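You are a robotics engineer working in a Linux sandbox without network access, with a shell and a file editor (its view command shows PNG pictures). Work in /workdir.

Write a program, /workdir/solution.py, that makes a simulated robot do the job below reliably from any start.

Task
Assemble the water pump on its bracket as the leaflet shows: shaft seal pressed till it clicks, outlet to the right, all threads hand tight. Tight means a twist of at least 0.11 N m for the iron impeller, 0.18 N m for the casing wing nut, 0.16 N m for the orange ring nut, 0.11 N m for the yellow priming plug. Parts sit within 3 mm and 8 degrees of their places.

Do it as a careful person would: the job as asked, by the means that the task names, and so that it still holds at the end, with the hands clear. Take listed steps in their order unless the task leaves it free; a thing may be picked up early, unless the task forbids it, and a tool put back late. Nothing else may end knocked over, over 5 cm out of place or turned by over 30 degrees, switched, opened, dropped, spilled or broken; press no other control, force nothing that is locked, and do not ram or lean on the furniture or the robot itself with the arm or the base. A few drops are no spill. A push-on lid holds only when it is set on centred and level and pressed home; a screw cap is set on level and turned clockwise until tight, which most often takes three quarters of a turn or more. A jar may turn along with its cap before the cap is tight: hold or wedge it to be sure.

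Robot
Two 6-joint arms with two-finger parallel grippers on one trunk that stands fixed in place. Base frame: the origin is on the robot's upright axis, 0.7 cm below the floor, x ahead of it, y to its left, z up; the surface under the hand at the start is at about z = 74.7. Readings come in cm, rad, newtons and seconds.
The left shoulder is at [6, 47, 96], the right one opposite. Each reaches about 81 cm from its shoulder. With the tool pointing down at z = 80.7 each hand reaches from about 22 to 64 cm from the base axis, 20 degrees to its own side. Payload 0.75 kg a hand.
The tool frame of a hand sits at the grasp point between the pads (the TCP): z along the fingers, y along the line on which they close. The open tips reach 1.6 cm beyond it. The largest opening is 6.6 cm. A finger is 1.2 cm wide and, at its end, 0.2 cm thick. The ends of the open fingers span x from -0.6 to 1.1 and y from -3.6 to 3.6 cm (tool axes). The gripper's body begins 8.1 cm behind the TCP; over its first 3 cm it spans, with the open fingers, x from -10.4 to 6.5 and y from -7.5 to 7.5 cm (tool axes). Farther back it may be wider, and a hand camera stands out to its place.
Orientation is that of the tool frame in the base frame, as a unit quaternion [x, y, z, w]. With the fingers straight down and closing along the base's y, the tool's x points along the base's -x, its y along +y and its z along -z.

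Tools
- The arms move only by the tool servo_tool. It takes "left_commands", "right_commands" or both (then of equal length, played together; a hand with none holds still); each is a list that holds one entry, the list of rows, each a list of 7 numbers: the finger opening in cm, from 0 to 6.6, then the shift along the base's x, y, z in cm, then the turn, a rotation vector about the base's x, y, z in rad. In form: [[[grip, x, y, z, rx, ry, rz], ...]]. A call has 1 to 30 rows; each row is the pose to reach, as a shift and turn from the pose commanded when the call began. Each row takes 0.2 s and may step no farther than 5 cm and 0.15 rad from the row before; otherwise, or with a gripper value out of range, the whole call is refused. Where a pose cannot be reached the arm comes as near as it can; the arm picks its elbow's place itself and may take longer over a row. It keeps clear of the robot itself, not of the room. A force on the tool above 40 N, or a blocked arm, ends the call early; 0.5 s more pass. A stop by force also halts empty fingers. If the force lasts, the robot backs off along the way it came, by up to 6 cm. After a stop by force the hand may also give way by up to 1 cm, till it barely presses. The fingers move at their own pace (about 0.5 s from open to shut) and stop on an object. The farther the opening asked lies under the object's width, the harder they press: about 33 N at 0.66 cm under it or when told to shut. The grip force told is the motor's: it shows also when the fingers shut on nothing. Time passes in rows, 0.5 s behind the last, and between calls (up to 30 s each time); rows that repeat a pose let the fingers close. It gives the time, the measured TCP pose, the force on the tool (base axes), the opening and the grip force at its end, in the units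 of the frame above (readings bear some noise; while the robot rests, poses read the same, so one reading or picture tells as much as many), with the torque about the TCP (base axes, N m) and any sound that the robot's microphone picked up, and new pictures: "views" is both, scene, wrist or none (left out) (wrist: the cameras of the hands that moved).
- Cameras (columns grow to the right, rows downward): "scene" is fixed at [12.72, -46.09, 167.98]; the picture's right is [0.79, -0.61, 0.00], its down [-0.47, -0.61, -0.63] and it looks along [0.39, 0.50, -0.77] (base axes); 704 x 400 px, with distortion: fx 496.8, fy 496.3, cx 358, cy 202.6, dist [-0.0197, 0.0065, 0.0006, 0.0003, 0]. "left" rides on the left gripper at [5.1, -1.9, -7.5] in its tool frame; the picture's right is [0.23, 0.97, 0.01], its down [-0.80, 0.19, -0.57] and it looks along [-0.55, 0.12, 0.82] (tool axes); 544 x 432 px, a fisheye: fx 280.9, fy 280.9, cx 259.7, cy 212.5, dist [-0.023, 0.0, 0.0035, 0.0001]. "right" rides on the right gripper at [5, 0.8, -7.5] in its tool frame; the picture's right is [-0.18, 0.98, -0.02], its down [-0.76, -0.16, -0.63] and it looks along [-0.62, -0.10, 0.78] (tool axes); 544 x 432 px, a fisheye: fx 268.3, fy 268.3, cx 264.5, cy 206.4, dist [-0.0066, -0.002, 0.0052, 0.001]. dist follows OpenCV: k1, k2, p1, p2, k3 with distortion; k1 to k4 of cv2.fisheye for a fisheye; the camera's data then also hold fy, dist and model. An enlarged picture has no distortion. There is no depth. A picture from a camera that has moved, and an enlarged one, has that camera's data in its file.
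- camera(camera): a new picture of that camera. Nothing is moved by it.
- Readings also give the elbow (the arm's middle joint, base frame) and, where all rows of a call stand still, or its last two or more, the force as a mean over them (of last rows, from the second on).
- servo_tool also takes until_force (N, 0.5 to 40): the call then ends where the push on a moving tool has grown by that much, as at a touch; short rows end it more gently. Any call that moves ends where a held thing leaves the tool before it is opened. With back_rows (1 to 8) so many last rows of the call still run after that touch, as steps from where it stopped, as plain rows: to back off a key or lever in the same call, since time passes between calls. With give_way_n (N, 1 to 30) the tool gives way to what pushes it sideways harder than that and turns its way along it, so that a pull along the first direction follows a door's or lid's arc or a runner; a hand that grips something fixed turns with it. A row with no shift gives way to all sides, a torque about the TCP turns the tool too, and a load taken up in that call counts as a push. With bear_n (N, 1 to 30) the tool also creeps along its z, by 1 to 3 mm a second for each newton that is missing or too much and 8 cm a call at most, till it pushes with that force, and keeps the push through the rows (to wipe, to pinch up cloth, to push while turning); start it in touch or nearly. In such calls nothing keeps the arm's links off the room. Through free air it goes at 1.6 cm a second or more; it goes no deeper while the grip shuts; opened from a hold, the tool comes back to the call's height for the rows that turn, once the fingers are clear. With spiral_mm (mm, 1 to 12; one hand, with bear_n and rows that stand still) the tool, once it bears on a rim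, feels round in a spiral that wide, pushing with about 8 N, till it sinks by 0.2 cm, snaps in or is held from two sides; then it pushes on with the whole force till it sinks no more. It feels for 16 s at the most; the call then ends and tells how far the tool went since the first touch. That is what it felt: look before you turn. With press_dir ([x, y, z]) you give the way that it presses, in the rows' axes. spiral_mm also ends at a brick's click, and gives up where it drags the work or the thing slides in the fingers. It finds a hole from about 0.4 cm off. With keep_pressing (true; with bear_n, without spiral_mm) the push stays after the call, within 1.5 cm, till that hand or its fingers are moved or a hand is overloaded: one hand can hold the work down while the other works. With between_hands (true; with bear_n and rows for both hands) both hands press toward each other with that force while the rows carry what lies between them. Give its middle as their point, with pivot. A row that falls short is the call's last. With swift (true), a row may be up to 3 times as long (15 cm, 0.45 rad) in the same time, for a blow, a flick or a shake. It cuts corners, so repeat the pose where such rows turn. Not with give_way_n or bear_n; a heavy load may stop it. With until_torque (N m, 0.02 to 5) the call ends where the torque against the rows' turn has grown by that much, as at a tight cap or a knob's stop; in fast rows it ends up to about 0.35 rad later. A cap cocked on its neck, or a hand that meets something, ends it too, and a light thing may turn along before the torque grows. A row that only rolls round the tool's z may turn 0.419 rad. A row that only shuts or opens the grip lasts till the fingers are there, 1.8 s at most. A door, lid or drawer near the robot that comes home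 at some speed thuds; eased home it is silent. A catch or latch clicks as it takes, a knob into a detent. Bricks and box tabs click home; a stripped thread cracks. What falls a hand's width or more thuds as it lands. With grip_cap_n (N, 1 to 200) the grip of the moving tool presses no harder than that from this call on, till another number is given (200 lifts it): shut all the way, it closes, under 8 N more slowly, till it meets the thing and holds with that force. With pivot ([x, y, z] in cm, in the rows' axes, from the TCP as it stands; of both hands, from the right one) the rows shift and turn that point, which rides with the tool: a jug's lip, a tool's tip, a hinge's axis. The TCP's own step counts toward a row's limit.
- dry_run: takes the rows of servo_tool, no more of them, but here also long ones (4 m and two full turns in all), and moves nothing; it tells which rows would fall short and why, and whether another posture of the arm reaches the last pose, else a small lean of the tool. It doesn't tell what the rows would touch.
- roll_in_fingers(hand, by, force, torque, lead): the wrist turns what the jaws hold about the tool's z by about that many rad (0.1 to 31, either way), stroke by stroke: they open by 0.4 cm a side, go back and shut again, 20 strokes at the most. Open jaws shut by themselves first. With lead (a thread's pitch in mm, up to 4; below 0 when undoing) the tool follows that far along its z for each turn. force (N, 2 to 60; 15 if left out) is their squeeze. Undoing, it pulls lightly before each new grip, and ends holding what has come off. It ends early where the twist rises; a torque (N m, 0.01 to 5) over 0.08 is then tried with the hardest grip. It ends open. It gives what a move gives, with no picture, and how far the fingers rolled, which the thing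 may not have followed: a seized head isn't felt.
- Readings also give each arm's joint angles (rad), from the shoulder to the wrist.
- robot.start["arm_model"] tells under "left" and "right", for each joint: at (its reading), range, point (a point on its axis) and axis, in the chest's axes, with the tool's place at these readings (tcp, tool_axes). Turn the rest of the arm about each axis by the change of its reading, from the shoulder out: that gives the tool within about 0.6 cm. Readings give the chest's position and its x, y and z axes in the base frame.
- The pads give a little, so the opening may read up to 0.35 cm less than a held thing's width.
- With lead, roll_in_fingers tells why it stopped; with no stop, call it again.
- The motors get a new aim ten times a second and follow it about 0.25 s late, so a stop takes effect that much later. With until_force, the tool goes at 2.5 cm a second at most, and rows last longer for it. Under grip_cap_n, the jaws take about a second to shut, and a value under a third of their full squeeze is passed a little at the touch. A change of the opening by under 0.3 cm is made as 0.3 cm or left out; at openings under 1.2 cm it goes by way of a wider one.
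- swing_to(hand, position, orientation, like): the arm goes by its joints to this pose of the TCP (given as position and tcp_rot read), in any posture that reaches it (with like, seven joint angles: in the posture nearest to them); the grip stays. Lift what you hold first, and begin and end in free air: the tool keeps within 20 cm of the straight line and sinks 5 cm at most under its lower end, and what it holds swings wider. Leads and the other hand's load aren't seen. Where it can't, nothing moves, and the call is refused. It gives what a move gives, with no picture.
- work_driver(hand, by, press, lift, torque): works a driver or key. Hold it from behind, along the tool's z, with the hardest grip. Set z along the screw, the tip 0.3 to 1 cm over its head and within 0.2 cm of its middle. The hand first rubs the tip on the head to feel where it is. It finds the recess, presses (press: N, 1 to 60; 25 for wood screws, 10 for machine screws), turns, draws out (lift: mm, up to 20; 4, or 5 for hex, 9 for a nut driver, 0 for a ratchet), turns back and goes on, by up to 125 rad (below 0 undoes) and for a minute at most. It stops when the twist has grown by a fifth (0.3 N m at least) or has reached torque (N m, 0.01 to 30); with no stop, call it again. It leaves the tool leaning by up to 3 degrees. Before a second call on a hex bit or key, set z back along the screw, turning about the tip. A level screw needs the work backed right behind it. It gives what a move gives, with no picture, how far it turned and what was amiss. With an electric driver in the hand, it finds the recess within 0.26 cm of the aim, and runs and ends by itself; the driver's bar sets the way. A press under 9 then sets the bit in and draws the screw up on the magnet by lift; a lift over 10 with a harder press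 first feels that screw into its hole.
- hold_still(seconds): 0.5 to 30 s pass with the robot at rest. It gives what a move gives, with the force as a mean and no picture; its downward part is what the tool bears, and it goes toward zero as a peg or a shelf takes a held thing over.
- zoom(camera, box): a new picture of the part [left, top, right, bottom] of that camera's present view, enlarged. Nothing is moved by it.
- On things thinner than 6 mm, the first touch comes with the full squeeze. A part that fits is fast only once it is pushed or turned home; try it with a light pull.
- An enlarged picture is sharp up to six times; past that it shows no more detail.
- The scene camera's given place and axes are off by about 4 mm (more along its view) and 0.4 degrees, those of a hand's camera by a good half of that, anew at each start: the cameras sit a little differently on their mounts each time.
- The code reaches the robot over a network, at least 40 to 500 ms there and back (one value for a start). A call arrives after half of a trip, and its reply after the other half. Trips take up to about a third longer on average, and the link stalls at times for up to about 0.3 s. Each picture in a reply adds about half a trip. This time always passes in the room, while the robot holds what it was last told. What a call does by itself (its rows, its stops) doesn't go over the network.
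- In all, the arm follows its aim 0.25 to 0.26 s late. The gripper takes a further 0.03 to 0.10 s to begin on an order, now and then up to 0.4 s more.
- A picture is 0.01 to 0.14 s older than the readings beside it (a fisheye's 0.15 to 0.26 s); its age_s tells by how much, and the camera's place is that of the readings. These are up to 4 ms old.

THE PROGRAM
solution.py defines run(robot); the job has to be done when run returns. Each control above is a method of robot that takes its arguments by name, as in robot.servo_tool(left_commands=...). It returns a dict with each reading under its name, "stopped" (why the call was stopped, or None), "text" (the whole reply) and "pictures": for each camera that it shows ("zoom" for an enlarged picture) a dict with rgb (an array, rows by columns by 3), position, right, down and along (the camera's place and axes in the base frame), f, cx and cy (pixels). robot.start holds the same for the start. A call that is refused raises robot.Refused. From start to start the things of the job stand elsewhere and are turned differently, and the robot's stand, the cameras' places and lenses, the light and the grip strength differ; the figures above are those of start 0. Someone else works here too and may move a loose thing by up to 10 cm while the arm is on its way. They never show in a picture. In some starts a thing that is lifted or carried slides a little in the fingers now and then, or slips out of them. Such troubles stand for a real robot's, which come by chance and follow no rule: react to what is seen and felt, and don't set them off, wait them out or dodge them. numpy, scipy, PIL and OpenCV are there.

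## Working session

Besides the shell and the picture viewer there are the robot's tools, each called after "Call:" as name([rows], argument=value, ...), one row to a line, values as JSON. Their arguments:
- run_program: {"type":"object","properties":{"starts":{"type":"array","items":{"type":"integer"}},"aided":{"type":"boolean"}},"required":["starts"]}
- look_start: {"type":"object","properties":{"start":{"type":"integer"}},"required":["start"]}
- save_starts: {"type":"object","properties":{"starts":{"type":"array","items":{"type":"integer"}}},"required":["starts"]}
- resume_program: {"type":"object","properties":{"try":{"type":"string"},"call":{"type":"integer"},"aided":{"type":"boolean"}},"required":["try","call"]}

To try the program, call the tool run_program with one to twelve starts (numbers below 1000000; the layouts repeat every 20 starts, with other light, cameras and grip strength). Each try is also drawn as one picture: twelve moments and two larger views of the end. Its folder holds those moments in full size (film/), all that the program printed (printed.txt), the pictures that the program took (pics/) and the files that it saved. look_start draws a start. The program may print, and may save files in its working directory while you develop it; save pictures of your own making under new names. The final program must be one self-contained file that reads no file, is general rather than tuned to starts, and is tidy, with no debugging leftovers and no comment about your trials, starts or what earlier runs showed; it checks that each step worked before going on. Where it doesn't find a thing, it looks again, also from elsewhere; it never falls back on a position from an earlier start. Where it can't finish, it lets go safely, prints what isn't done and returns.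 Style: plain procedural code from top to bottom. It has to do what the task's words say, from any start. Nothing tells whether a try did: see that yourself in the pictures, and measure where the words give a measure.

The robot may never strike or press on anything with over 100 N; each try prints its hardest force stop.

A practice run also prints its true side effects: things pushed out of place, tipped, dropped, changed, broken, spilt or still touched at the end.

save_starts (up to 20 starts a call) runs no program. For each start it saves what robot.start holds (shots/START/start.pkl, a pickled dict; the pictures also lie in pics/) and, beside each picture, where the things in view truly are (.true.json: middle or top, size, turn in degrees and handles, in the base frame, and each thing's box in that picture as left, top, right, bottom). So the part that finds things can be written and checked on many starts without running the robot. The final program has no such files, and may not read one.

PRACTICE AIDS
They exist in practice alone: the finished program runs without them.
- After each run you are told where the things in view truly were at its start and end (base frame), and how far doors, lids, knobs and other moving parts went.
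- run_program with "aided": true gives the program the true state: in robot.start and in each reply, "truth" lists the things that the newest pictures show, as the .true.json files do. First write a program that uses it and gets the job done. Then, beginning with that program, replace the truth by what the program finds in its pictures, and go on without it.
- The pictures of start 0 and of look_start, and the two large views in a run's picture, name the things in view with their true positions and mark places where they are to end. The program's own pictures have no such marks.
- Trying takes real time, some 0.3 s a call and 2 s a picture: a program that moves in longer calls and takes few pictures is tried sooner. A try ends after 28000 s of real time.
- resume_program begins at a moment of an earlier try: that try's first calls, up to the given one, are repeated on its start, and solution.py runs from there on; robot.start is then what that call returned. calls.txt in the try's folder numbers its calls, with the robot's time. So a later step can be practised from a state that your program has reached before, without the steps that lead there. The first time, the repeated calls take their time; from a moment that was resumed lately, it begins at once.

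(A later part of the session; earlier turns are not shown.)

```bash
cd /workdir/dev; cat src/60_job.py
```

```text
# ---------------------------------------------------------------- the job

# A seat's height over the flange; and over that seat, where the part meets its guide, the highest at which it is down,
# and how far it is lowered.
Seat = namedtuple("Seat", "height entry down lowest")
SEATS = {"seal": Seat(0, 2.5, 0.6, 0.25), "shim": Seat(1.16, 1.34, 0.85, 0), "impeller": Seat(1.4, 1.14, 0.85, 0),
         "gasket": Seat(0, 4.5, 1.2, 0.9), "diffuser": Seat(0, 2.8, 0.2, -0.2), "neck ring": Seat(3.2, 1.77, 2.05, 1.72),
         "casing": Seat(0.3, 5.7, 0.3, -0.2), "wing nut": Seat(4.6, 1.4, 1.15, 0.7), "washer": Seat(4.7, 0.33, 0.43, 0.23),
         "plug": Seat(3.72, 1.13, 0.68, 0), "valve": Seat(6.31, 0.72, 0.3, -0.2), "hose tail": Seat(7.33, 1.25, 0.3, -0.2),
         "ring nut": Seat(5.96, 4.03, 0.98, 0)}
PATIENCE = 7200    # s after which no new step is begun
NO_SEATS = np.zeros((0, 4, 4))
CENTRED = {"gasket": 0.13, "neck ring": 0.22, "washer": 0.28}    # parts that are let go unguided: how far off centre they may lie


def seats_of(name):
    """The poses in which the part may end."""
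    kind = kind_of(name)
    place = UP * SEATS[kind].height + (PORT * [1, 1, 0] if kind in ("washer", "plug") else 0)
    if kind == "wing nut":
        place = carry_points(spin(2, STUD_ANGLES[int(name[-1]) - 1]), place + [STUD_CIRCLE, 0, 0])
    return BODY["bracket"]["pose"] @ frame(np.outer([0] if kind == "casing" else ALL_ROUND, UP), place * ROOM["size"])


def on_guide(name, reach=0.3):
    """Whether the part stands upright over its seat, as low as it gets by itself; deep on a thread it cannot be otherwise."""
    kind, pose = BODY[name]["kind"], BODY[name]["pose"]
    *aside, height = (pose - seats_of(name)[0])[:3, 3]
    leeway = np.clip(SEATS[kind].down - height, 0, 0.3) * (kind in TIGHT)
    return norm(aside) < reach + leeway and -0.5 < height < SEATS[kind].down + 0.1 and tilt_of(pose) < 0.25 + leeway


def in_place(name):
    """Whether the part, as it was last seen, sits level in its seat."""
    pose, seat = BODY[name]["pose"], seats_of(name)[0]
    *aside, height = (pose - seat)[:3, 3]
    return (norm(aside) < CENTRED.get(name, 0.25) and height < 0.3 and tilt_of(pose) < 0.025 + 0.1 * (name != "gasket")
            and (name != "casing" or abs(wrapped(yaw_of(pose) - yaw_of(seat))) < 0.1))


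def carry(name, seats=NO_SEATS):
    """Take the part to one of the seats and return the hand that holds it there, or else set it down on an empty place."""
    cost, hand, grip, width, goal = choose_move(name, seats)
    if cost > 55:
        raise Setback(f"no grip reaches the {name}")
    PAST["grips"].append((name, BODY[name]["pose"] @ grip))
    if name == "gasket" and distance_to("impeller", BODY["impeller"]["pose"], skin_of(name, BODY[name]["pose"])).min() < 1.3:
        PAST["eased"].add("impeller")
    take(hand, name, grip, width)
    PAST["places"].pop(name, None)
    if any(np.allclose(goal, seat) for seat in seats):
        PAST["grips"].append((name, goal @ grip))
        LINK["heard"] = ""
        if name == "gasket":
            lay_gasket(hand, goal)
        else:
            insert(hand, name, goal)
        return hand
    set_down(hand, goal)
    look_again(name)
    return None


def confirm(hand, name, seat):
    """Draw the hand back and see whether the part sits in its place."""
    body = BODY[name]
    rise(hand, max(depth_of(body, tool_pose(hand)) + 2.5, 0.5))
    if name in ("gasket", "neck ring"):
        squeeze(hand, 3 if name == "gasket" else FULL_OPEN)
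        body["pose"] = seat
    if not sight(hand, name, 0.4, True):
        raise Setback(f"the {name} is not seen in its place")
    say('SEATED', name, (twist_between(seat, body['pose']) * [57, 57, 0, 10, 10, 10]).round(1), near_truth(body))
    return in_place(name)


def mount(name):
    """Take the part one move further: to a stop on the bench, or into its place, made fast and seen to sit there."""
    body, seat = BODY[name], seats_of(name)[0]
    kind = body["kind"]
    fallen = PAST["places"].get(name, seat[:3, 3])[2] > seat[2, 3] + 5
    there = on_guide(name) if kind in TIGHT else on_guide(name, 0.7) if kind == "gasket" else in_place(name)
    if there and not fallen and (kind != "seal" or clicked()):
        hand = min(HANDS, key=lambda hand: norm((tool_pose(hand) - seat)[:3, 3]))
    elif not (hand := carry(name, seats_of(name))):
        return
    elif kind == "seal":
        press_home(hand)
    elif kind == "wing nut":
        let_go(hand)
        confirm(hand, name, seat)
    if kind in TIGHT:
        hand = screw_home(hand, name, seat)
        PAST["eased"].update(("wing nut 1", "wing nut 2") * (name == "wing nut 3"))
    elif body["hand"]:
        let_go(hand)
    for _ in range(8):
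        if confirm(hand, name, seat) or kind in TIGHT:
            place = body["pose"] if kind == "washer" else seat
            body.update(mounted=True, pose=frame(UP * yaw_of(body["pose"] if kind in WINGED else seat), place[:3, 3]))
            return
        if kind != "gasket" or not on_guide(name, 0.7):
            break
        hand = nudge_gasket(seat)
    raise Setback(f"the {name} does not sit in its place")


def tighten_again(name):
    """Go over a thread that later work may have eased."""
    PAST["eased"].remove(name)
    BODY[name]["mounted"] = False
    mount(name)


def cost_if(name, supposed):
    """How hard the part would be to take if other parts were at the supposed poses."""
    actual = {other: BODY[other] for other in supposed if other in BODY and other != name}
    BODY.update({other: dict(body, pose=supposed[other]) for other, body in actual.items()})
    cost = cost_to_take(name)
    BODY.update(actual)
    return cost


def hindrances(name):
    """Loose parts that are better moved first: they bar the way to this one, or the growing pump would bar the way to them."""
    def near(other):
        return [part for part in left_over()[1:] if part in BODY and norm((BODY[part]["pose"] - BODY[other]["pose"])[:3, 3]) < 20]

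    seats, cost = seats_of(name), cost_if(name, {})
    found = [other for other in near(name) if cost > 15 and cost_if(name, {other: np.eye(4)}) + cost_if(other, {}) < cost - 8]
    if name == "seal" or name == "casing" and np.allclose(choose_move(name, seats)[-1], seats[0]):
        inner = {part: seats_of(part)[0] for part in ORDER[:ORDER.index("casing")]}
        pump = {part: seats_of(part)[0] for part in ORDER[:ORDER.index("washer")] + ["hose tail"]}
        for other in [other for other in near("bracket") if ORDER.index(other) > ORDER.index("casing")]:
            now = max(cost_if(other, {}), 2)
            if now < cost_if(other, pump) - 1 and (name == "casing" or now < cost_if(other, inner) - 1.5):
                found.append(other)
    return found


def look_again(name):
    """Forget the part unless a close look finds it where it is thought to be."""
    PAST["places"][name] = BODY[name]["pose"][:3, 3]
    inspect(name, BODY.pop(name)["pose"], 2)


def find_again(name):
    """Look for a lost part from all sides of the place where it last was, and then all over the bench."""
    pump = BODY["bracket"]["pose"][:3, 3]
    point = np.r_[PAST["places"].get(name, pump)[:2], ROOM["bench"] + 2]
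    views = [snapshot(look_at(point, 7, wish=np.array([np.cos(angle), np.sin(angle), 1.8])))
             for angle in len(PAST["mistakes"]) + ALL_ROUND[::4]]
    if name in PAST["places"] and (search_bench([name], views, point)
                                   or norm(point - pump) < 12 and search(name, views, places_on_pump(name, views), True)):
        return
    for hand in HANDS:
        park(hand)
    views += survey("left") + survey("right")
    if not (search_bench([name], views) or search(name, views, places_on_pump(name, views), True)):
        # it may have been taken for another small part
        small = [other for other in left_over() if other in BODY and radius_of(kind_of(other)) < 2]
        PAST["places"].update({other: BODY.pop(other)["pose"][:3, 3] for other in small})
        search_bench([name, *small], views)
    if name not in BODY:
        raise Setback(f"the {name} is not to be seen")
    ROOM["edges"] = raised_edges(views)
    map_obstacles()


def lay_down(hand, name):
    """Lift the held part off the pump and put it on the bench."""
    held = BODY[name]["held"]
    BODY[name]["pose"] = tool_pose(hand) @ held
    if not rise(hand, SEATS[kind_of(name)].entry + 1):
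        places = resting_poses(name)
        tools = places @ inv(held)
        set_down(hand, places[np.argmin(strain(hand, tools) + tools[:, 2, 2] + 3 * crowding(tools, gap_of(hand), name) ** 2)])


def free_hands():
    """Put down what is held, unless it is on its thread, and draw both hands up."""
    for name, body in BODY.items():
        if body["hand"] and not shut_on_nothing(body["hand"]) and not (body["kind"] in TIGHT and on_guide(name)):
            attempt(lay_down, body["hand"], name)
    for hand in HANDS:
        if load_of(hand) or tool_pose(hand)[2, 3] < ROOM["bench"] + 20:
            let_go(hand)
            rise(hand, 4)


def check_washer():
    """The washer lies loose until the plug is through it: unless the plug may hide it, see that it is still in its place."""
    if "plug" in BODY and norm((BODY["plug"]["pose"] - seats_of("plug")[0])[:3, 3]) > 1.0:
        look_again("washer")
        if "washer" in BODY:
            BODY["washer"]["mounted"] = on_guide("washer", 0.38)


def attempt(step, *arguments):
    """Carry out a step; tell if it goes wrong. Returns whether it worked."""
    try:
        step(*arguments)
    except Exception as trouble:
        say('SETBACK', trouble, '' if isinstance(trouble, Setback) else 'Error ' + traceback.format_exc())
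        print(f"Setback at {LINK['readings']['t']:.0f} s: {trouble}")
        return False
    return True


def assemble():
    """Mount the parts in the leaflet's order; after a setback, look where things are and try anew."""
    tries = dict.fromkeys(ORDER, 0)
    while (due := left_over()) and tries[due[0]] < 16 and LINK["readings"]["t"] < PATIENCE:
        name, step = due[0], mount
        if PAST["eased"] and name in ("diffuser", "washer"):
            name, step = min(PAST["eased"]), tighten_again
        elif missing := [other for other in due
                         if other not in BODY and (other == name or tries[other] < (6 if other in PAST["places"] else 1))]:
            name, step = missing[0], find_again
        elif movable := [other for other in hindrances(name) if tries[other] < 7]:
            name, step = movable[0], carry
        tries[name] += 1
        dump(f'{name} {step.__name__}')
        worked = attempt(step, name)
        if not worked:
            attempt(free_hands)
            if name in BODY:
                attempt(look_again, name)
        if name == due[0] == "plug" and (step is find_again or not worked):
            attempt(check_washer)


def left_over():
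    return [name for name in ORDER if not BODY.get(name, {}).get("mounted")]


def run(robot):
    begin(robot)
    try:
        if any(attempt(take_stock) for _ in range(3)):
            assemble()
    finally:
        attempt(free_hands)
        for hand in HANDS:
            attempt(park, hand)
        print("Not mounted: " + ", ".join(left_over()) if left_over() else "The pump is assembled.")
```

```bash
cd /workdir/dev; cat src/45_handle.py
```

```text
# ---------------------------------------------------------------- taking and setting down

STIFFNESS = np.array([43.0, 265, 600, 600, 600, 600])    # of the joints, in N m per rad


def squeeze(hand, opening):
    play(hand, [ARM[hand]["aim"]] * 2, opening)


def same_turn(kind, pose, like):
    """The pose turned about the part's own axis, as far as that changes nothing, to be nearest the other one."""
    turn = inv(pose) @ like
    angle = np.arctan2(turn[1, 0] - turn[0, 1], turn[0, 0] + turn[1, 1])
    return pose @ spin(2, angle - wrapped(angle, 2 * np.pi if kind == "casing" else np.pi if kind in WINGED else 1e-6))


def sway_of(view, screen):
    """How far from its known place the pump shows in this picture."""
    return fit(assembly(), [view], np.repeat([0.001, 0.08], 3), [screen], (6, 3, 1.5))[0]


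def sight(hand, name, reach, on_pump=False):
    """Measure anew where the part is. Returns whether it was seen."""
    body = BODY[name]
    kind, old = body["kind"], body["pose"]
    view = close_up(hand, skin_of(kind, old), reach + 0.6 + on_pump)
    if on_pump:
        view["pose"] = inv(sway_of(view, (kind, old))) @ view["pose"]
    guesses = turned(old, middle_of(kind, old), np.arange(-3, 5) * np.pi / 8 if kind in WINGED else 0.0)
    others = [(other["kind"], other["pose"]) for other in BODY.values() if other is not body]
    pose, likeness = recognise(kind, guesses, [view], [reach, reach, 0.25 if on_pump else 0.12], others)
    if not on_pump or likeness < -0.1: say('sight', name, twist_between(old, same_turn(kind, pose, old)) * [57, 57, 57, 10, 10, 10], likeness)
    show('sight', view, [(kind, pose)], standing(name))
    seen = likeness > (-0.22 if on_pump else -0.15)
    if seen:
        body["pose"] = same_turn(kind, pose, old)
    return seen


def levelled(pose):
    """The pose stood upright if it nearly is."""
    return frame(UP * yaw_of(pose), pose[:3, 3]) if tilt_of(pose) < 0.08 else pose


def depth_of(body, tool):
    """How far the finger tips are below the top of the part."""
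    return skin_of(body["kind"], body["pose"])[:, 2].max() - carry_points(tool, TIP)[2]


def way_out(hand, name):
    """The shift that a gripped part needs before it can be lifted: out from under the pump's overhangs, or nearer to the arm."""
    kind, pose, tool = BODY[name]["kind"], BODY[name]["pose"], tool_pose(hand)
    offset, skin = (middle_of(kind, pose) - BODY["bracket"]["pose"][:3, 3]) * [1, 1, 0], skin_of(kind, pose)[::2]
    if kind == "gasket" and norm(offset) < STUD_CIRCLE:
        return -1.3 * offset * (tilt_of(pose) < 0.15) if norm(offset) < 1.3 else STUD_CIRCLE * unit(offset) - offset + 2 * UP
    if kind == "casing" and norm(offset) > 8 and overreach(hand, tool) > 1.5:
        shifts = -overreach(hand, tool) * spin(2, heading(hand, tool[:3, 3]) + np.array([0, 0.3, -0.3, 0.6, -0.6]))[:, :3, 0]
        return max(shifts, key=lambda shift: room_at(np.vstack([skin + shift / 2, skin + shift]), name, 1.0).min())
    column = np.vstack(skin + np.arange(1, 10, 0.5)[:, None, None] * UP)
    shifts = np.outer(np.arange(0, 4.1, 0.5), unit(offset)) * (pose[2, 3] < ROOM["bench"] + 2)
    return max(shifts, key=lambda shift: min(0.6, *(distance_to(*piece, column + shift).min() for piece in assembly())))


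def gripping_pose(hand, name, grip, width):
    """The tool pose for that grip, tilted a little about the finger tips where the hand would else be short of room."""
    turns = np.column_stack(combinations([-0.05, 0, 0.05], np.linspace(-0.24, 0.24, 13), [-0.06, 0, 0.06]))
    tools = levelled(BODY[name]["pose"]) @ grip @ frame(turns, TIP) @ frame(shift=-TIP)
    index, _ = cheapest(norm(turns * [6, 3, 6], axis=1) + 100 * np.isinf(strain(hand, tools)), lambda turn: price_of(
        crowding(shifted(tools[turn], np.outer([0, 0.8, 1.6], UP)), width + [0, 0.8], name).max(initial=0.5)))
    say('tilted', turns[index], crowding(shifted(tools[[58, index[0]]], 0 * UP), width + [0, 0.8], name))
    return tools[index]


def take(hand, name, grip, width):
    """Go to the part, grip it and lift it."""
    body = BODY[name]
    kind = body["kind"]
    thin = kind in ("shim", "washer") or kind == "wing nut" and tilt_of(body["pose"]) > 1
    soft = kind == "neck ring"
    above = depth_of(body, body["pose"] @ grip) + 0.6
    travel(hand, raised(hand, gripping_pose(hand, name, grip, width), above + 1.2), width + 1.0)
    for reach, height in ((0.8, above), (0.25, min(above, 0.45))):
        seen = sight(hand, name, reach)
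        goal = gripping_pose(hand, name, grip, width)
        if not seen or norm(twist_between(tool_pose(hand), goal)[:3]) > 0.45:
            raise Setback(f"the {name} is not where it was")
        if sink(hand, shifted(goal, height * UP), 0.5) > 0.6 and bearing(hand, 4):
            raise Setback(f"something bars the way to the {name}")
        settle(hand, shifted(goal, height * UP), 0.08)
    for last in (False, False, True):
        if sink(hand, shifted(goal, -(0.05 + 0.15 * thin) * UP), 0.2) > 0.1 * thin - 0.28 or last:
            break
        say('overshot', tip_miss(hand, goal) * 10)
        rise(hand, 1.2)
    say('at grip', tip_miss(hand, goal) * 10, LINK['readings'][hand + '_contact_force'][2])
    if tip_miss(hand, goal)[2] < -0.9:
        raise Setback(f"the fingers do not get down to the {name}")
    squeeze(hand, (width - 0.33) * soft)
    say('gap', gap_of(hand), width, LINK['readings'][hand + '_gripper_force'])
    if shut_on_nothing(hand) or gap_of(hand) > width + 0.3:
        raise Setback(f"the fingers have missed the {name}")
    held, shift = inv(tool_pose(hand)) @ levelled(body["pose"]), way_out(hand, name)
    if shift.any():
        say('way out', shift)
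        follow(hand, joints_for(hand, shifted(tool_pose(hand), 0.7 * UP + np.outer([0.2, 1], shift))), pace=1.0)
    if "force" in rise(hand, ROOM["bench"] + 14 - body["pose"][2, 3] if kind == "gasket" else 2.5) or shut_on_nothing(hand):
        raise Setback(f"the {name} does not come up")
    body.update(hand=hand, held=held)
    if kind != "gasket":
        watch(hand)


def watch(hand, seat=None):
    """Measure how the part sits in the fingers and, given its seat, where that is from this posture."""
    body, tool = load_of(hand), tool_pose(hand)
    kind, pose = body["kind"], tool @ body["held"]
    view = close_up(hand, np.vstack([skin_of(kind, pose), skin_of(kind, pose if seat is None else seat)]), 1.0)
    found, likeness = recognise(kind, pose, [view], [0.6 if kind == "neck ring" else 0.3] * 2 + [0.3], assembly(), 0.1)
    if likeness < -0.12 and in_sight(skin_of(kind, pose), view["pose"][:3, 3], assembly()).mean() < 0.35:    # behind a stud
        found, likeness = pose, 0.0
    elif likeness < -0.05:
        hinge = tool @ frame(shift=TIP)
        guesses = [turned(hinge @ spin(1, tilt) @ inv(hinge) @ pose, hinge[:3, 3], turn)
                   for tilt, turn in zip(*combinations(np.arange(-0.8, 0.9, 0.2), [-0.35, 0, 0.35]))]
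        slipped, better = recognise(kind, guesses, [view], [0.8, 0.8, 0.8], assembly(), 0.15, 4)
        if better > likeness + 0.03:
            found, likeness = slipped, better
    found = same_turn(kind, fit([(kind, found)], [view], np.repeat([0.05, 0.1], 3), assembly(), (2, 1.2))[0] @ found, pose)
    play_left = max(distance_to(*finger, skin_of(kind, found)).min() for finger in gripper_solids(tool, gap_of(hand))[:2])
    change = twist_between(body['held'], inv(tool) @ found) * [57, 57, 57, 10, 10, 10]; show('watch', view, [(kind, found)], assembly())
    if seat is None or likeness < -0.25 or play_left > 0.45: say('watch', change.round(1), likeness, play_left)
    if likeness < -0.25 or play_left > 0.45 or shut_on_nothing(hand):
        raise Setback(f"the {kind} is not seen in the fingers")
    body.update(pose=found, held=inv(tool) @ found)
    if seat is None:
        return None
    seen = sway_of(view, (kind, found)) @ seat
    say('watch', change.round(1), likeness, 'sway', ((seen - seat)[:3, 3] * 10).round(1), 'off', (twist_between(seen, found) * [57, 57, 57, 10, 10, 10]).round(1))
    if kind == "plug" and (found - seen)[2, 3] > 1.25 and in_sight(
            skin_of("washer", BODY["washer"]["pose"]), view["pose"][:3, 3], [(kind, found), *hands_in(view)]).mean() > 0.5:
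        if not (sight(hand, "washer", 0.4, True) and on_guide("washer", 0.45)):
            raise Setback("the washer has shifted")
        say('washer', (BODY["washer"]["pose"] - seats_of('washer')[0])[:3, 3] * 10)
    return seen


def let_go(hand, opening=None):
    """Open the fingers, by default just as far as the held part needs."""
    body = load_of(hand)
    if body:
        body.update(hand=None, pose=tool_pose(hand) @ body["held"])
    squeeze(hand, opening or gap_of(hand) + {"neck ring": 0.75, "gasket": 0.5}.get(body and body["kind"], 1.0))


def set_down(hand, goal):
    body = load_of(hand)
    tool = goal @ inv(body["held"])
    travel(hand, raised(hand, tool, 1.2))
    sink(hand, shifted(tool, -0.3 * UP), 0.25, 0.3)
    let_go(hand)
    rise(hand, depth_of(body, tool_pose(hand)) + 2)


def wiggle(hand):
    """Let the finger tips feel round in a small spiral."""
    angles, radii = np.arange(29) * np.pi / 4, np.interp(np.arange(29), [0, 18, 25, 28], [0.03, 0.14, 0.14, 0])
    turns = frame(spin(2, angles)[:, :3, 0] * radii[:, None] / (TOOL_LENGTH + TIP[2]))
    play(hand, ARM[hand]["aim"] @ frame(shift=-TOOL_LENGTH * UP) @ turns @ frame(shift=TOOL_LENGTH * UP))


def insert(hand, name, seat):
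    """Lower the held part over its guide until it is down and centred."""
    body = BODY[name]
    _, entry, enough, lowest = np.multiply(SEATS[body["kind"]], ROOM["size"])

    def tool_for(above):
        lead = (BODY["washer"]["pose"] - seat)[:3, 3] * [1, 1, 0] if name == "plug" and above > 0.8 else 0
        tool = shifted(seen, above * UP + lead) @ inv(body["held"])
        if (tool[2, 2] > -0.25 or norm(wrist_offset(hand, tool)) > 60
                or crowding(shifted(tool, 1.2 * UP), gap_of(hand), name) > 1.2):
            raise Setback(f"the {name} has turned in the fingers")
        return tool

    seen, height = seat, entry
    travel(hand, raised(hand, tool_for(lowest), height + 1.5 - lowest))
    seen = watch(hand, seat)
    for count in range(12):
        follow(hand, joints_for(hand, tool_for(height + 0.8)), pace=1.0)
        sink(hand, tool_for(height + 0.35), 0.3)
        seen = shifted(watch(hand, seat), spin(2, 2.4 * count)[:3, 0] * 0.015 * max(count - 3, 0) * (height > enough))
        settle(hand, tool_for(height + 0.2), 0.05, 8)
        say('aligned', (tip_miss(hand, tool_for(height)) * 10).round(1))
        for above in [above for above in (height - 0.25, height - 0.5) if above > lowest + 0.25] + [lowest]:
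            goal = tool_for(above)
            if sink(hand, goal, *((0.15, 0.7) if above > height - 0.6 else (0.3, 0.4))) > max(0.1, enough - above):
                before = tip_miss(hand, goal)
                wiggle(hand)
                say('wiggle', above, before * 10, tip_miss(hand, goal) * 10, LINK['readings'][hand + '_contact_force'][2])
            ended = above == lowest or tip_miss(hand, goal)[2] < -0.2
            if ended or body["kind"] == "wing nut":
                say('down', (tip_miss(hand, tool_for(lowest)) * 10).round(1), LINK['readings'][hand + '_contact_force'], near_truth(body))
                seen = watch(hand, seat)
            if ended or tilt_of(body["pose"]) > 0.12:
                break
        *aside, height = (body["pose"] - seen)[:3, 3]
        if height < enough and tilt_of(body["pose"]) < 0.2 and norm(aside) < CENTRED.get(name, 0.8) * (0.6 + 0.05 * count):
            return
        if tilt_of(body["pose"]) > 0.12:
            height = entry
    raise Setback(f"the {name} does not go on")


def lay_gasket(hand, seat):
    """Lower the limp gasket between the studs, land its far side beyond the lip and draw it back against it."""
    tool = seat @ inv(BODY["gasket"]["held"])
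    across = unit((seat[:3, 3] - carry_points(tool, TIP)) * [1, 1, 0])
    travel(hand, raised(hand, tool, 7.5 + DROOP))
    for height, lead, step in ((6.9, -0.1, 0.4), (1 + DROOP, 0.25, 0.7), (DROOP, 0.4, 0.3), (1.4, 0.1, 0.25), (0.9, 0, 0.25)):
        goal = raised(hand, shifted(tool, lead * across), height)
        sink(hand, goal, step)
        say('gasket', height, tip_miss(hand, goal) * 10, near_truth(dict(BODY['gasket'], pose=seat)))
        if shut_on_nothing(hand):
            raise Setback("the gasket has slipped out")
        if height == 1 + DROOP:
            tool = sway_of(close_up(hand, skin_of("gasket", seat), 1.0), ("gasket", shifted(seat, DROOP * UP))) @ tool


def clicked():
    return LINK["heard"].endswith(("snap", "click"))


def press_home(hand):
    """Bear down on the held part, each time harder or a little to another side, until it is heard to snap in."""
    aim, joints, tip = ARM[hand]["aim"], joints_now(hand), frame(shift=TIP)
    levers = twist_between(forward(hand, joints) @ tip, forward(hand, joints + 1e-4 * np.eye(6)) @ tip)[:, 3:] / 1e-2
    for count, force in enumerate((20, 20, 23, 23, 26, 26, 29, 32)):
        push = spin(2, joints[0] + 2.4 * (count - 1))[:3, :3] @ [-5 * (count > 0), 0, -force]
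        shares = np.interp(np.arange(28), [0, 15, 19, 26], [0, 1, 1, 0])
        if play(hand, forward(hand, inverse(hand, aim) + np.outer(shares, levers @ push / STIFFNESS))):
            play(hand, aim)
        say('press', force, LINK['heard'], LINK['readings'][hand + '_position'], LINK['readings'][hand + '_contact_force'])
        if clicked():
            return
        rise(hand, 0.5)
        play(hand, aim)
    raise Setback("the seal has not clicked")


def nudge_gasket(seat):
    """Push the gasket off the lip: set the shut fingers beside it where it stands out, and open them."""
    body = BODY["gasket"]
    tools, _, prices = grips_of("gasket")
    off = (body["pose"] - seat)[:3, 3] * [1, 1, 0]
    outward = unit((carry_points(seat @ tools, [TIP])[:, 0] - seat[:3, 3]) * [1, 1, 0])
    goals = shifted(seat @ tools, outward * (0.8 + norm(off)) + 0.06 * UP)
    costs = np.array([grip_costs(hand, "gasket", seat) for hand in HANDS]) + prices + 30 * (1 - outward @ unit(off))
    index, cost = cheapest(costs, lambda _, grip: price_of(
        crowding(shifted(goals[grip], np.outer([0.4, 2, 4], UP)), [0, 1.2], "gasket").max()))
    if cost > 25:
        raise Setback("no finger gets beside the gasket")
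    hand, goal = HANDS[index[0]], goals[index[1]]
    travel(hand, raised(hand, goal, 1.5), 0)
    sink(hand, goal, 0.3)
    for _ in range(8):
        if 0.12 < norm(tip_miss(hand, goal) * [1, 1, 2]) < 1:
            trim(hand, goal)
    say('nudge', hand, off * 10, cost, tip_miss(hand, goal) * 10)
    squeeze(hand, 1.0 + 2 * norm(off))
    squeeze(hand, 0)
    rise(hand, 5, FULL_OPEN / 4)
    return hand
```

```bash
cd /workdir/dev; cat src/35_find.py
```

```text
# ---------------------------------------------------------------- finding things on the bench

CELL = 0.15
MAP_X, MAP_Y = 18 + CELL * np.arange(468), -66 + CELL * np.arange(852)


# per kind: its colour as tone() gives it, its circles as radius and height, and the tilts at which it can lie (degrees)
LOOKS = {
    "bracket": ((0, 0, 0), [(5.5, 3.2), (4.2, 3.5)], [], 0.5),
    "casing": ((-0.3, 0.38, -0.37), [(4.9, 3.7), (1.58, 6.73)], [30, 100, 150], 0.55),
    "diffuser": ((0.01, -0.02, 0.22), [(4.1, 3.1), (1.19, 4.97)], [20, 90, 147], 0.5),
    "gasket": ((0.05, -0.06, -0.55), [(4.6, 0.2), (5.2, 0.2)], [8], 0.55),
    "impeller": ((0.02, 0.02, -0.47), [(3.35, 0.3), (0.88, 2.5)], [15, 155], 0.57),
    "ring nut": ((0.27, -0.29, -0.05), [(2.55, 2), (1.27, 2.1)], [180, 15, 90], 0.55),
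    "neck ring": ((0.38, -0.08, -0.27), [(1.6, 0.55), (2.22, 0.55)], [15], 0.6),
    "hose tail": ((-0.01, 0.04, -0.16), [(1.97, 0.3), (0.85, 4.38), (1.15, 4.3)], [180, 20, 100], 0.6),
    "valve": ((0.05, -0.05, -0.67), [(1.98, 1), (0.75, 2.2)], [180, 20, 50, 135], 0.6),
    "washer": ((-0.18, -0.26, 0.08), [(0.68, 0.2), (1.1, 0.2)], [25, 82], 0.6),
    "seal": ((0.05, -0.03, -0.68), [(1.22, 1.16), (0.62, 1.16)], [180, 25, 90], 0.58),
    "plug": ((0.12, -0.51, -0.02), [(1.1, 1.1)], [90, 63, 120, 180], 0.4),
    "shim": ((0.11, -0.34, 0), [(1.115, 0.15), (0.615, 0.15)], [25], 0.56),
    "wing nut": ((0.09, -0.2, -0.42), [(0.6, 0.8), (0.315, 0.87)], [180, 36, 98, 118], 0.43),
}


def tone(view, rgb):
    """Red and blue against green, and brightness, as logarithms and against the colour of the bracket."""
    paler = rgb + np.float32(8) + np.float32(0.2) * rgb.max(-1, keepdims=True, initial=0)
    return np.log(paler) @ np.float32([[1, 0, 0], [-1, -1, 1], [0, 1, 0]]) - ARM[view["camera"]]["cast"]


def laid_flat(view):
    """The picture laid onto the bench and weighted: its edges' direction (two channels) and strength, its tone, and 1."""
    if "flat" in view:
        return view["flat"]
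    ground = np.stack(np.broadcast_arrays(MAP_X[1::3, None], MAP_Y[1::3], ROOM["bench"]), -1)
    eye = view["pose"][:3, 3]
    free = in_sight(ground.reshape(-1, 3) + unit(eye - ground).reshape(-1, 3) * 1.8, eye, assembly()).reshape(ground.shape[:2])
    coarse = np.dstack([project(view, ground), free * np.clip(2.5 * unit(eye - ground)[..., 2] - 1.05, 0, 1)])
    columns, rows, steep = cv2.split(cv2.resize(coarse.astype(np.float32), None, fx=3, fy=3))
    flat, colour = (cv2.remap(image, columns, rows, cv2.INTER_LINEAR, borderMode=cv2.BORDER_REPLICATE)
                    for image in (softened(dict(view)), tone(view, view["rgb"])))
    dx, dy = cv2.Scharr(flat, -1, 0, 1) / 32, cv2.Scharr(flat, -1, 1, 0) / 32
    even, odd = (cv2.transform(term, np.ones((1, 3))) for term in (dx * dx - dy * dy, 2 * dx * dy))
    power = np.hypot(even, odd) + 0.05 ** 2
    weight = 100 * cv2.remap(ARM[view["camera"]]["clear"], columns, rows, cv2.INTER_NEAREST) * steep
    channels = cv2.merge([even / power, odd / power, 1 - 0.05 ** 2 / power, *cv2.split(colour), np.ones_like(power)])
    left, top, width, height = cv2.boundingRect((weight > 0).astype(np.uint8))
    flat = np.clip(np.round(channels * weight[..., None]), -127, 127)[top:top + height + 1, left:left + width + 1]
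    return view.setdefault("flat", (flat.astype(np.int8), (left, top)))


def layer_of(views, height):
    """The mean of the views' channels, each moved to where it shows things of that height over the bench."""
    total = np.zeros((len(MAP_X), len(MAP_Y), 7), np.int16)
    for view in views:
        channels, corner = laid_flat(view)
        eye = view["pose"][:3, 3] - [MAP_X[0], MAP_Y[0], ROOM["bench"]]
        share = height / eye[2]
        if share < 0.7:
            warp = np.c_[np.eye(2) * (1 - share), np.multiply(corner, 1 - share) + share * eye[1::-1] / CELL]
            total += cv2.warpAffine(channels.astype(np.int16), warp, total.shape[1::-1])
    return np.moveaxis(total / (total[..., 6:] + np.float32(20)), 2, 0).astype(np.float16)


def smoothed(channel, width):
    return cv2.GaussianBlur(channel.astype(np.float32), (0, 0), width / CELL)


def roundness(layer, radius):
    """For each cell, how well the layer's edges run round it at that radius."""
    reach = int(1.1 * radius / CELL) + 3
    x, y = np.mgrid[-reach:reach + 1, -reach:reach + 1] * CELL
    band = np.exp(-0.5 * ((np.hypot(x, y) - radius) / (0.07 + 0.015 * radius)) ** 2)
    return np.maximum(0, sum(cv2.filter2D(channel.astype(np.float32), -1, band * wave(2 * np.arctan2(y, x)) / band.sum())
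                             for channel, wave in zip(layer, (np.cos, np.sin))))


def lumpiness(layer, radius):
    """For each cell, how many more edges of mixed directions the layer has within that radius than farther out."""
    inner, outer = (smoothed(layer[2], width) - np.hypot(smoothed(layer[0], width), smoothed(layer[1], width))
                    for width in (0.5 * radius, 1.2 * radius))
    return np.maximum(0, inner - outer)


def colour_misfit(kind, tones, near=False):
    """How far the tones are from the kind's own, which shows deeper in some lights, and darker close under the hand."""
    colour = np.float32(LOOKS[kind][0]) - np.float32([0, 0, near / 3])
    spread = np.float32([0.05, 0.1 if kind in ("shim", "wing nut") else 0.07, 0.2 + 0.1 * near]) + 0.15 * abs(colour)
    hue = (colour / spread)[:2]
    depth = np.clip((tones / spread)[..., :2] @ hue / (hue @ hue + 1e-6), 0.85, 1.7 + near / 2)
    misfits = ((tones - colour * depth[..., None] ** np.float32([1, 1, 0])) / spread) ** 2
    return misfits[..., :2].sum(-1) / depth + misfits[..., 2]


def likely_places(kind, layer_at, upright, count):
    """Where the middle of a thing of the kind may be, the likeliest place first."""
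    circles, shape = np.multiply(LOOKS[kind][1], ROOM["size"]), solid(kind)
    feet = np.array([0] if kind == "bracket" else [0, 0.5, 1, 1.75])
    radius = norm(shape["high"] - shape["low"]) / 3
    if upright:
        scores = [np.prod([roundness(layer_at(round(4 * (foot + z))), r) for r, z in circles], 0) ** (1 / len(circles))
                  for foot in feet]
    else:
        scores = [lumpiness(layer_at(round(4 * (foot + 0.6 * radius))), radius) for foot in feet[:3]]
    match = np.exp(-0.5 * colour_misfit(kind, np.dstack(layer_at(round(4 * circles[0, 1]) + 1)[3:6])))
    best = np.max(scores, 0) * (0.05 + smoothed(match, radius / 2)) ** (0.3 if upright else 0.8)
    cells = np.argwhere(best == ndimage.maximum_filter(best, 15))
    middles = ROOM["bench"] + feet + shape["high"][2] / 2
    return [np.array([MAP_X[i], MAP_Y[j], middles[np.argmax([score[i, j] for score in scores])]])
            for i, j in cells[np.argsort(-best[tuple(cells.T)])[:count]]]


def views_of(point, radius, views, count=5):
    """Cuttings around the point from the views that show it best, the best one last."""
    chosen = []
    for view in views:
        column, row = project(view, point).astype(int)
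        offset = view["pose"][:3, 3] - point
        if in_picture(view, point) and ARM[view["camera"]]["clear"][row, column]:
            half = int(1.3 * radius * view["f"] / norm(offset)) + 16
            left, top = max(column - half, 0), max(row - half, 0)
            cutting = dict(view, rgb=view["rgb"][top:row + half, left:column + half], cx=view["cx"] - left, cy=view["cy"] - top)
            free = radius > 4 or in_sight(point[None], view["pose"][:3, 3], assembly())[0]
            chosen.append((free + offset[2] / norm(offset) ** 2.5, cutting))
    return [cutting for _, cutting in sorted(chosen, key=itemgetter(0))[-count:]]


def tones_at(points, views, solids):
    """The tones that the views show at those of the points which the solids leave in sight."""
    samples = [np.zeros((1, 3), np.float32)]
    for view in views:
        shown = points[in_picture(view, points)]
        shown = shown[in_sight(shown, view["pose"][:3, 3], [*solids, *hands_in(view)])]
        columns, rows = project(view, shown).round().astype(int).T
        samples.append(tone(view, view["rgb"][rows, columns]))
    return np.vstack(samples)


def colour_of(kind, pose, views, screens=()):
    """The median tone that the views show on the solid."""
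    return np.median(tones_at(skin_of(kind, pose), views, [(kind, pose), *screens]), axis=0)


def outlet_shown(pose, views, screens):
    """How many more points are blue than not where a casing at that pose has its outlet."""
    outlet = skin_of("casing", pose)[solid("casing")["skin"][:, 1] < -5.5]
    return np.sign(tones_at(outlet, views, [("casing", pose), *screens]) @ [-1, 1, 0] - 0.35).sum()


def ways_to_lie(kind, tilts, middle):
    """Poses with those tilts, in every direction that makes a difference, around the middle."""
    winged = kind in ("wing nut", "plug")
    turns = np.arange(0, np.pi, np.pi / 8) if winged else np.arange(0, 2 * np.pi, np.pi / 15) if kind == "casing" else [0]
    poses = np.vstack([
        spin(1, np.radians(tilt)) @ spin(2, turns) if tilt % 180 == 0 else
        (spin(2, np.arange(12) * np.pi / 6)[:, None] @ spin(1, np.radians(tilt)) @ spin(2, turns[::4])).reshape(-1, 4, 4)
        for tilt in tilts])
    return frame(shift=middle) @ poses @ frame(shift=-middle_of(kind, np.eye(4)))


def recognise(kind, guesses, views, reach, screens, turn=0.2, tries=2):
    """The best pose near the guesses, and how much better than a doubtful likeness the thing there is (in shape and colour)."""
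    pose, support = locate(kind, guesses, views, reach, turn, screens, tries)
    if kind == "casing":    # its three lugs fit a third of a turn off as well
        thirds = pose @ spin(2, ALL_ROUND[::8])
        pose = thirds[np.argmax(np.add([outlet_shown(third, views, screens) for third in thirds], [25, 0, 0]))]
    near = views[0].get("model") != "fisheye"
    misfit = colour_misfit(kind, colour_of(kind, pose, views, screens * near), near)
    under_bench = max(ROOM["bench"] - 0.6 - skin_of(kind, pose)[:, 2].min(), 0)
    return pose, support - LOOKS[kind][3] - 0.01 * min(misfit, 15) - 0.4 * under_bench


def raised_edges(views):
    """Points on edges above the bench: each view's edges take the height at which the other views agree most."""
    rays = []
    for number, view in enumerate(views):
        channels, corner = laid_flat(view)
        cells = np.argwhere((channels[..., 6] > 30) & (channels[..., 2] > 0.55 * channels[..., 6]))[::2]
        eye, ground = view["pose"][:3, 3] - [MAP_X[0], MAP_Y[0], ROOM["bench"]], cells + corner[::-1]
        direction = unit(channels[tuple(cells.T)][:, :2].astype(float))
        rays.append(np.c_[ground, (eye[:2] / CELL - ground) / eye[2], direction, np.full(len(cells), number)].astype(np.float32))
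    ground, slope, direction, number = np.split(np.vstack(rays), [2, 4, 6], axis=1)
    best, heights = np.full(len(ground), 0.25), np.zeros((len(ground), 1))
    for height in np.arange(0, 12, 0.35, dtype=np.float32):
        rows, columns = np.round(ground + height * slope).clip(0, [len(MAP_X) - 1, len(MAP_Y) - 1]).astype(int).T
        even, odd, share = layer_of(views, height)[[0, 1, 6]][:, rows, columns].astype(np.float32)
        seen = 0.2 * share / (1.001 - share)
        score = ((even * direction[:, 0] + odd * direction[:, 1]) * (seen + 0.2) - 0.8) / (seen + 0.5) * (1 - 0.015 * height)
        heights[score > best] = height
        best = np.maximum(best, score)
    voxel = np.array([0.45, 0.45, 0.7])
    cells = np.round(np.c_[(ground + heights * slope) * CELL, heights + 0.1] / voxel)
    cells, votes = np.unique(np.unique(np.c_[cells, number][cells[:, 2] > 0], axis=0)[:, :3], axis=0, return_counts=True)
    return cells[votes >= 3] * voxel + [MAP_X[0], MAP_Y[0], ROOM["bench"] - 0.2]


def map_obstacles():
    """Keep what stands on the bench and is no part of the kit, as columns of points."""
    bench, points = ROOM["bench"], ROOM["edges"]
    for kind, pose in standing():
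        points = points[distance_to(kind, pose, points) > (1.5 if kind in ("bracket", "casing") else 0.9)]
    points = points[KDTree(points).query(points, 4)[0][:, -1] < 1.2]
    tall = ROOM["spots"][ROOM["spots"][:, 2] > bench + 10]
    tall = tall[KDTree(tall).query(tall, 3)[0][:, -1] < 6]
    points = np.vstack([points, *(tall + 2 * step for step in np.vstack([np.eye(3), -np.eye(3)]))])
    points = np.vstack([points[points[:, 2] > bench + drop] - drop * UP for drop in np.arange(0.5, 10, 0.7)])
    ROOM["obstacles"] = KDTree(points[norm((points - BODY["bracket"]["pose"][:3, 3])[:, :2], axis=1) > 7.5])
```

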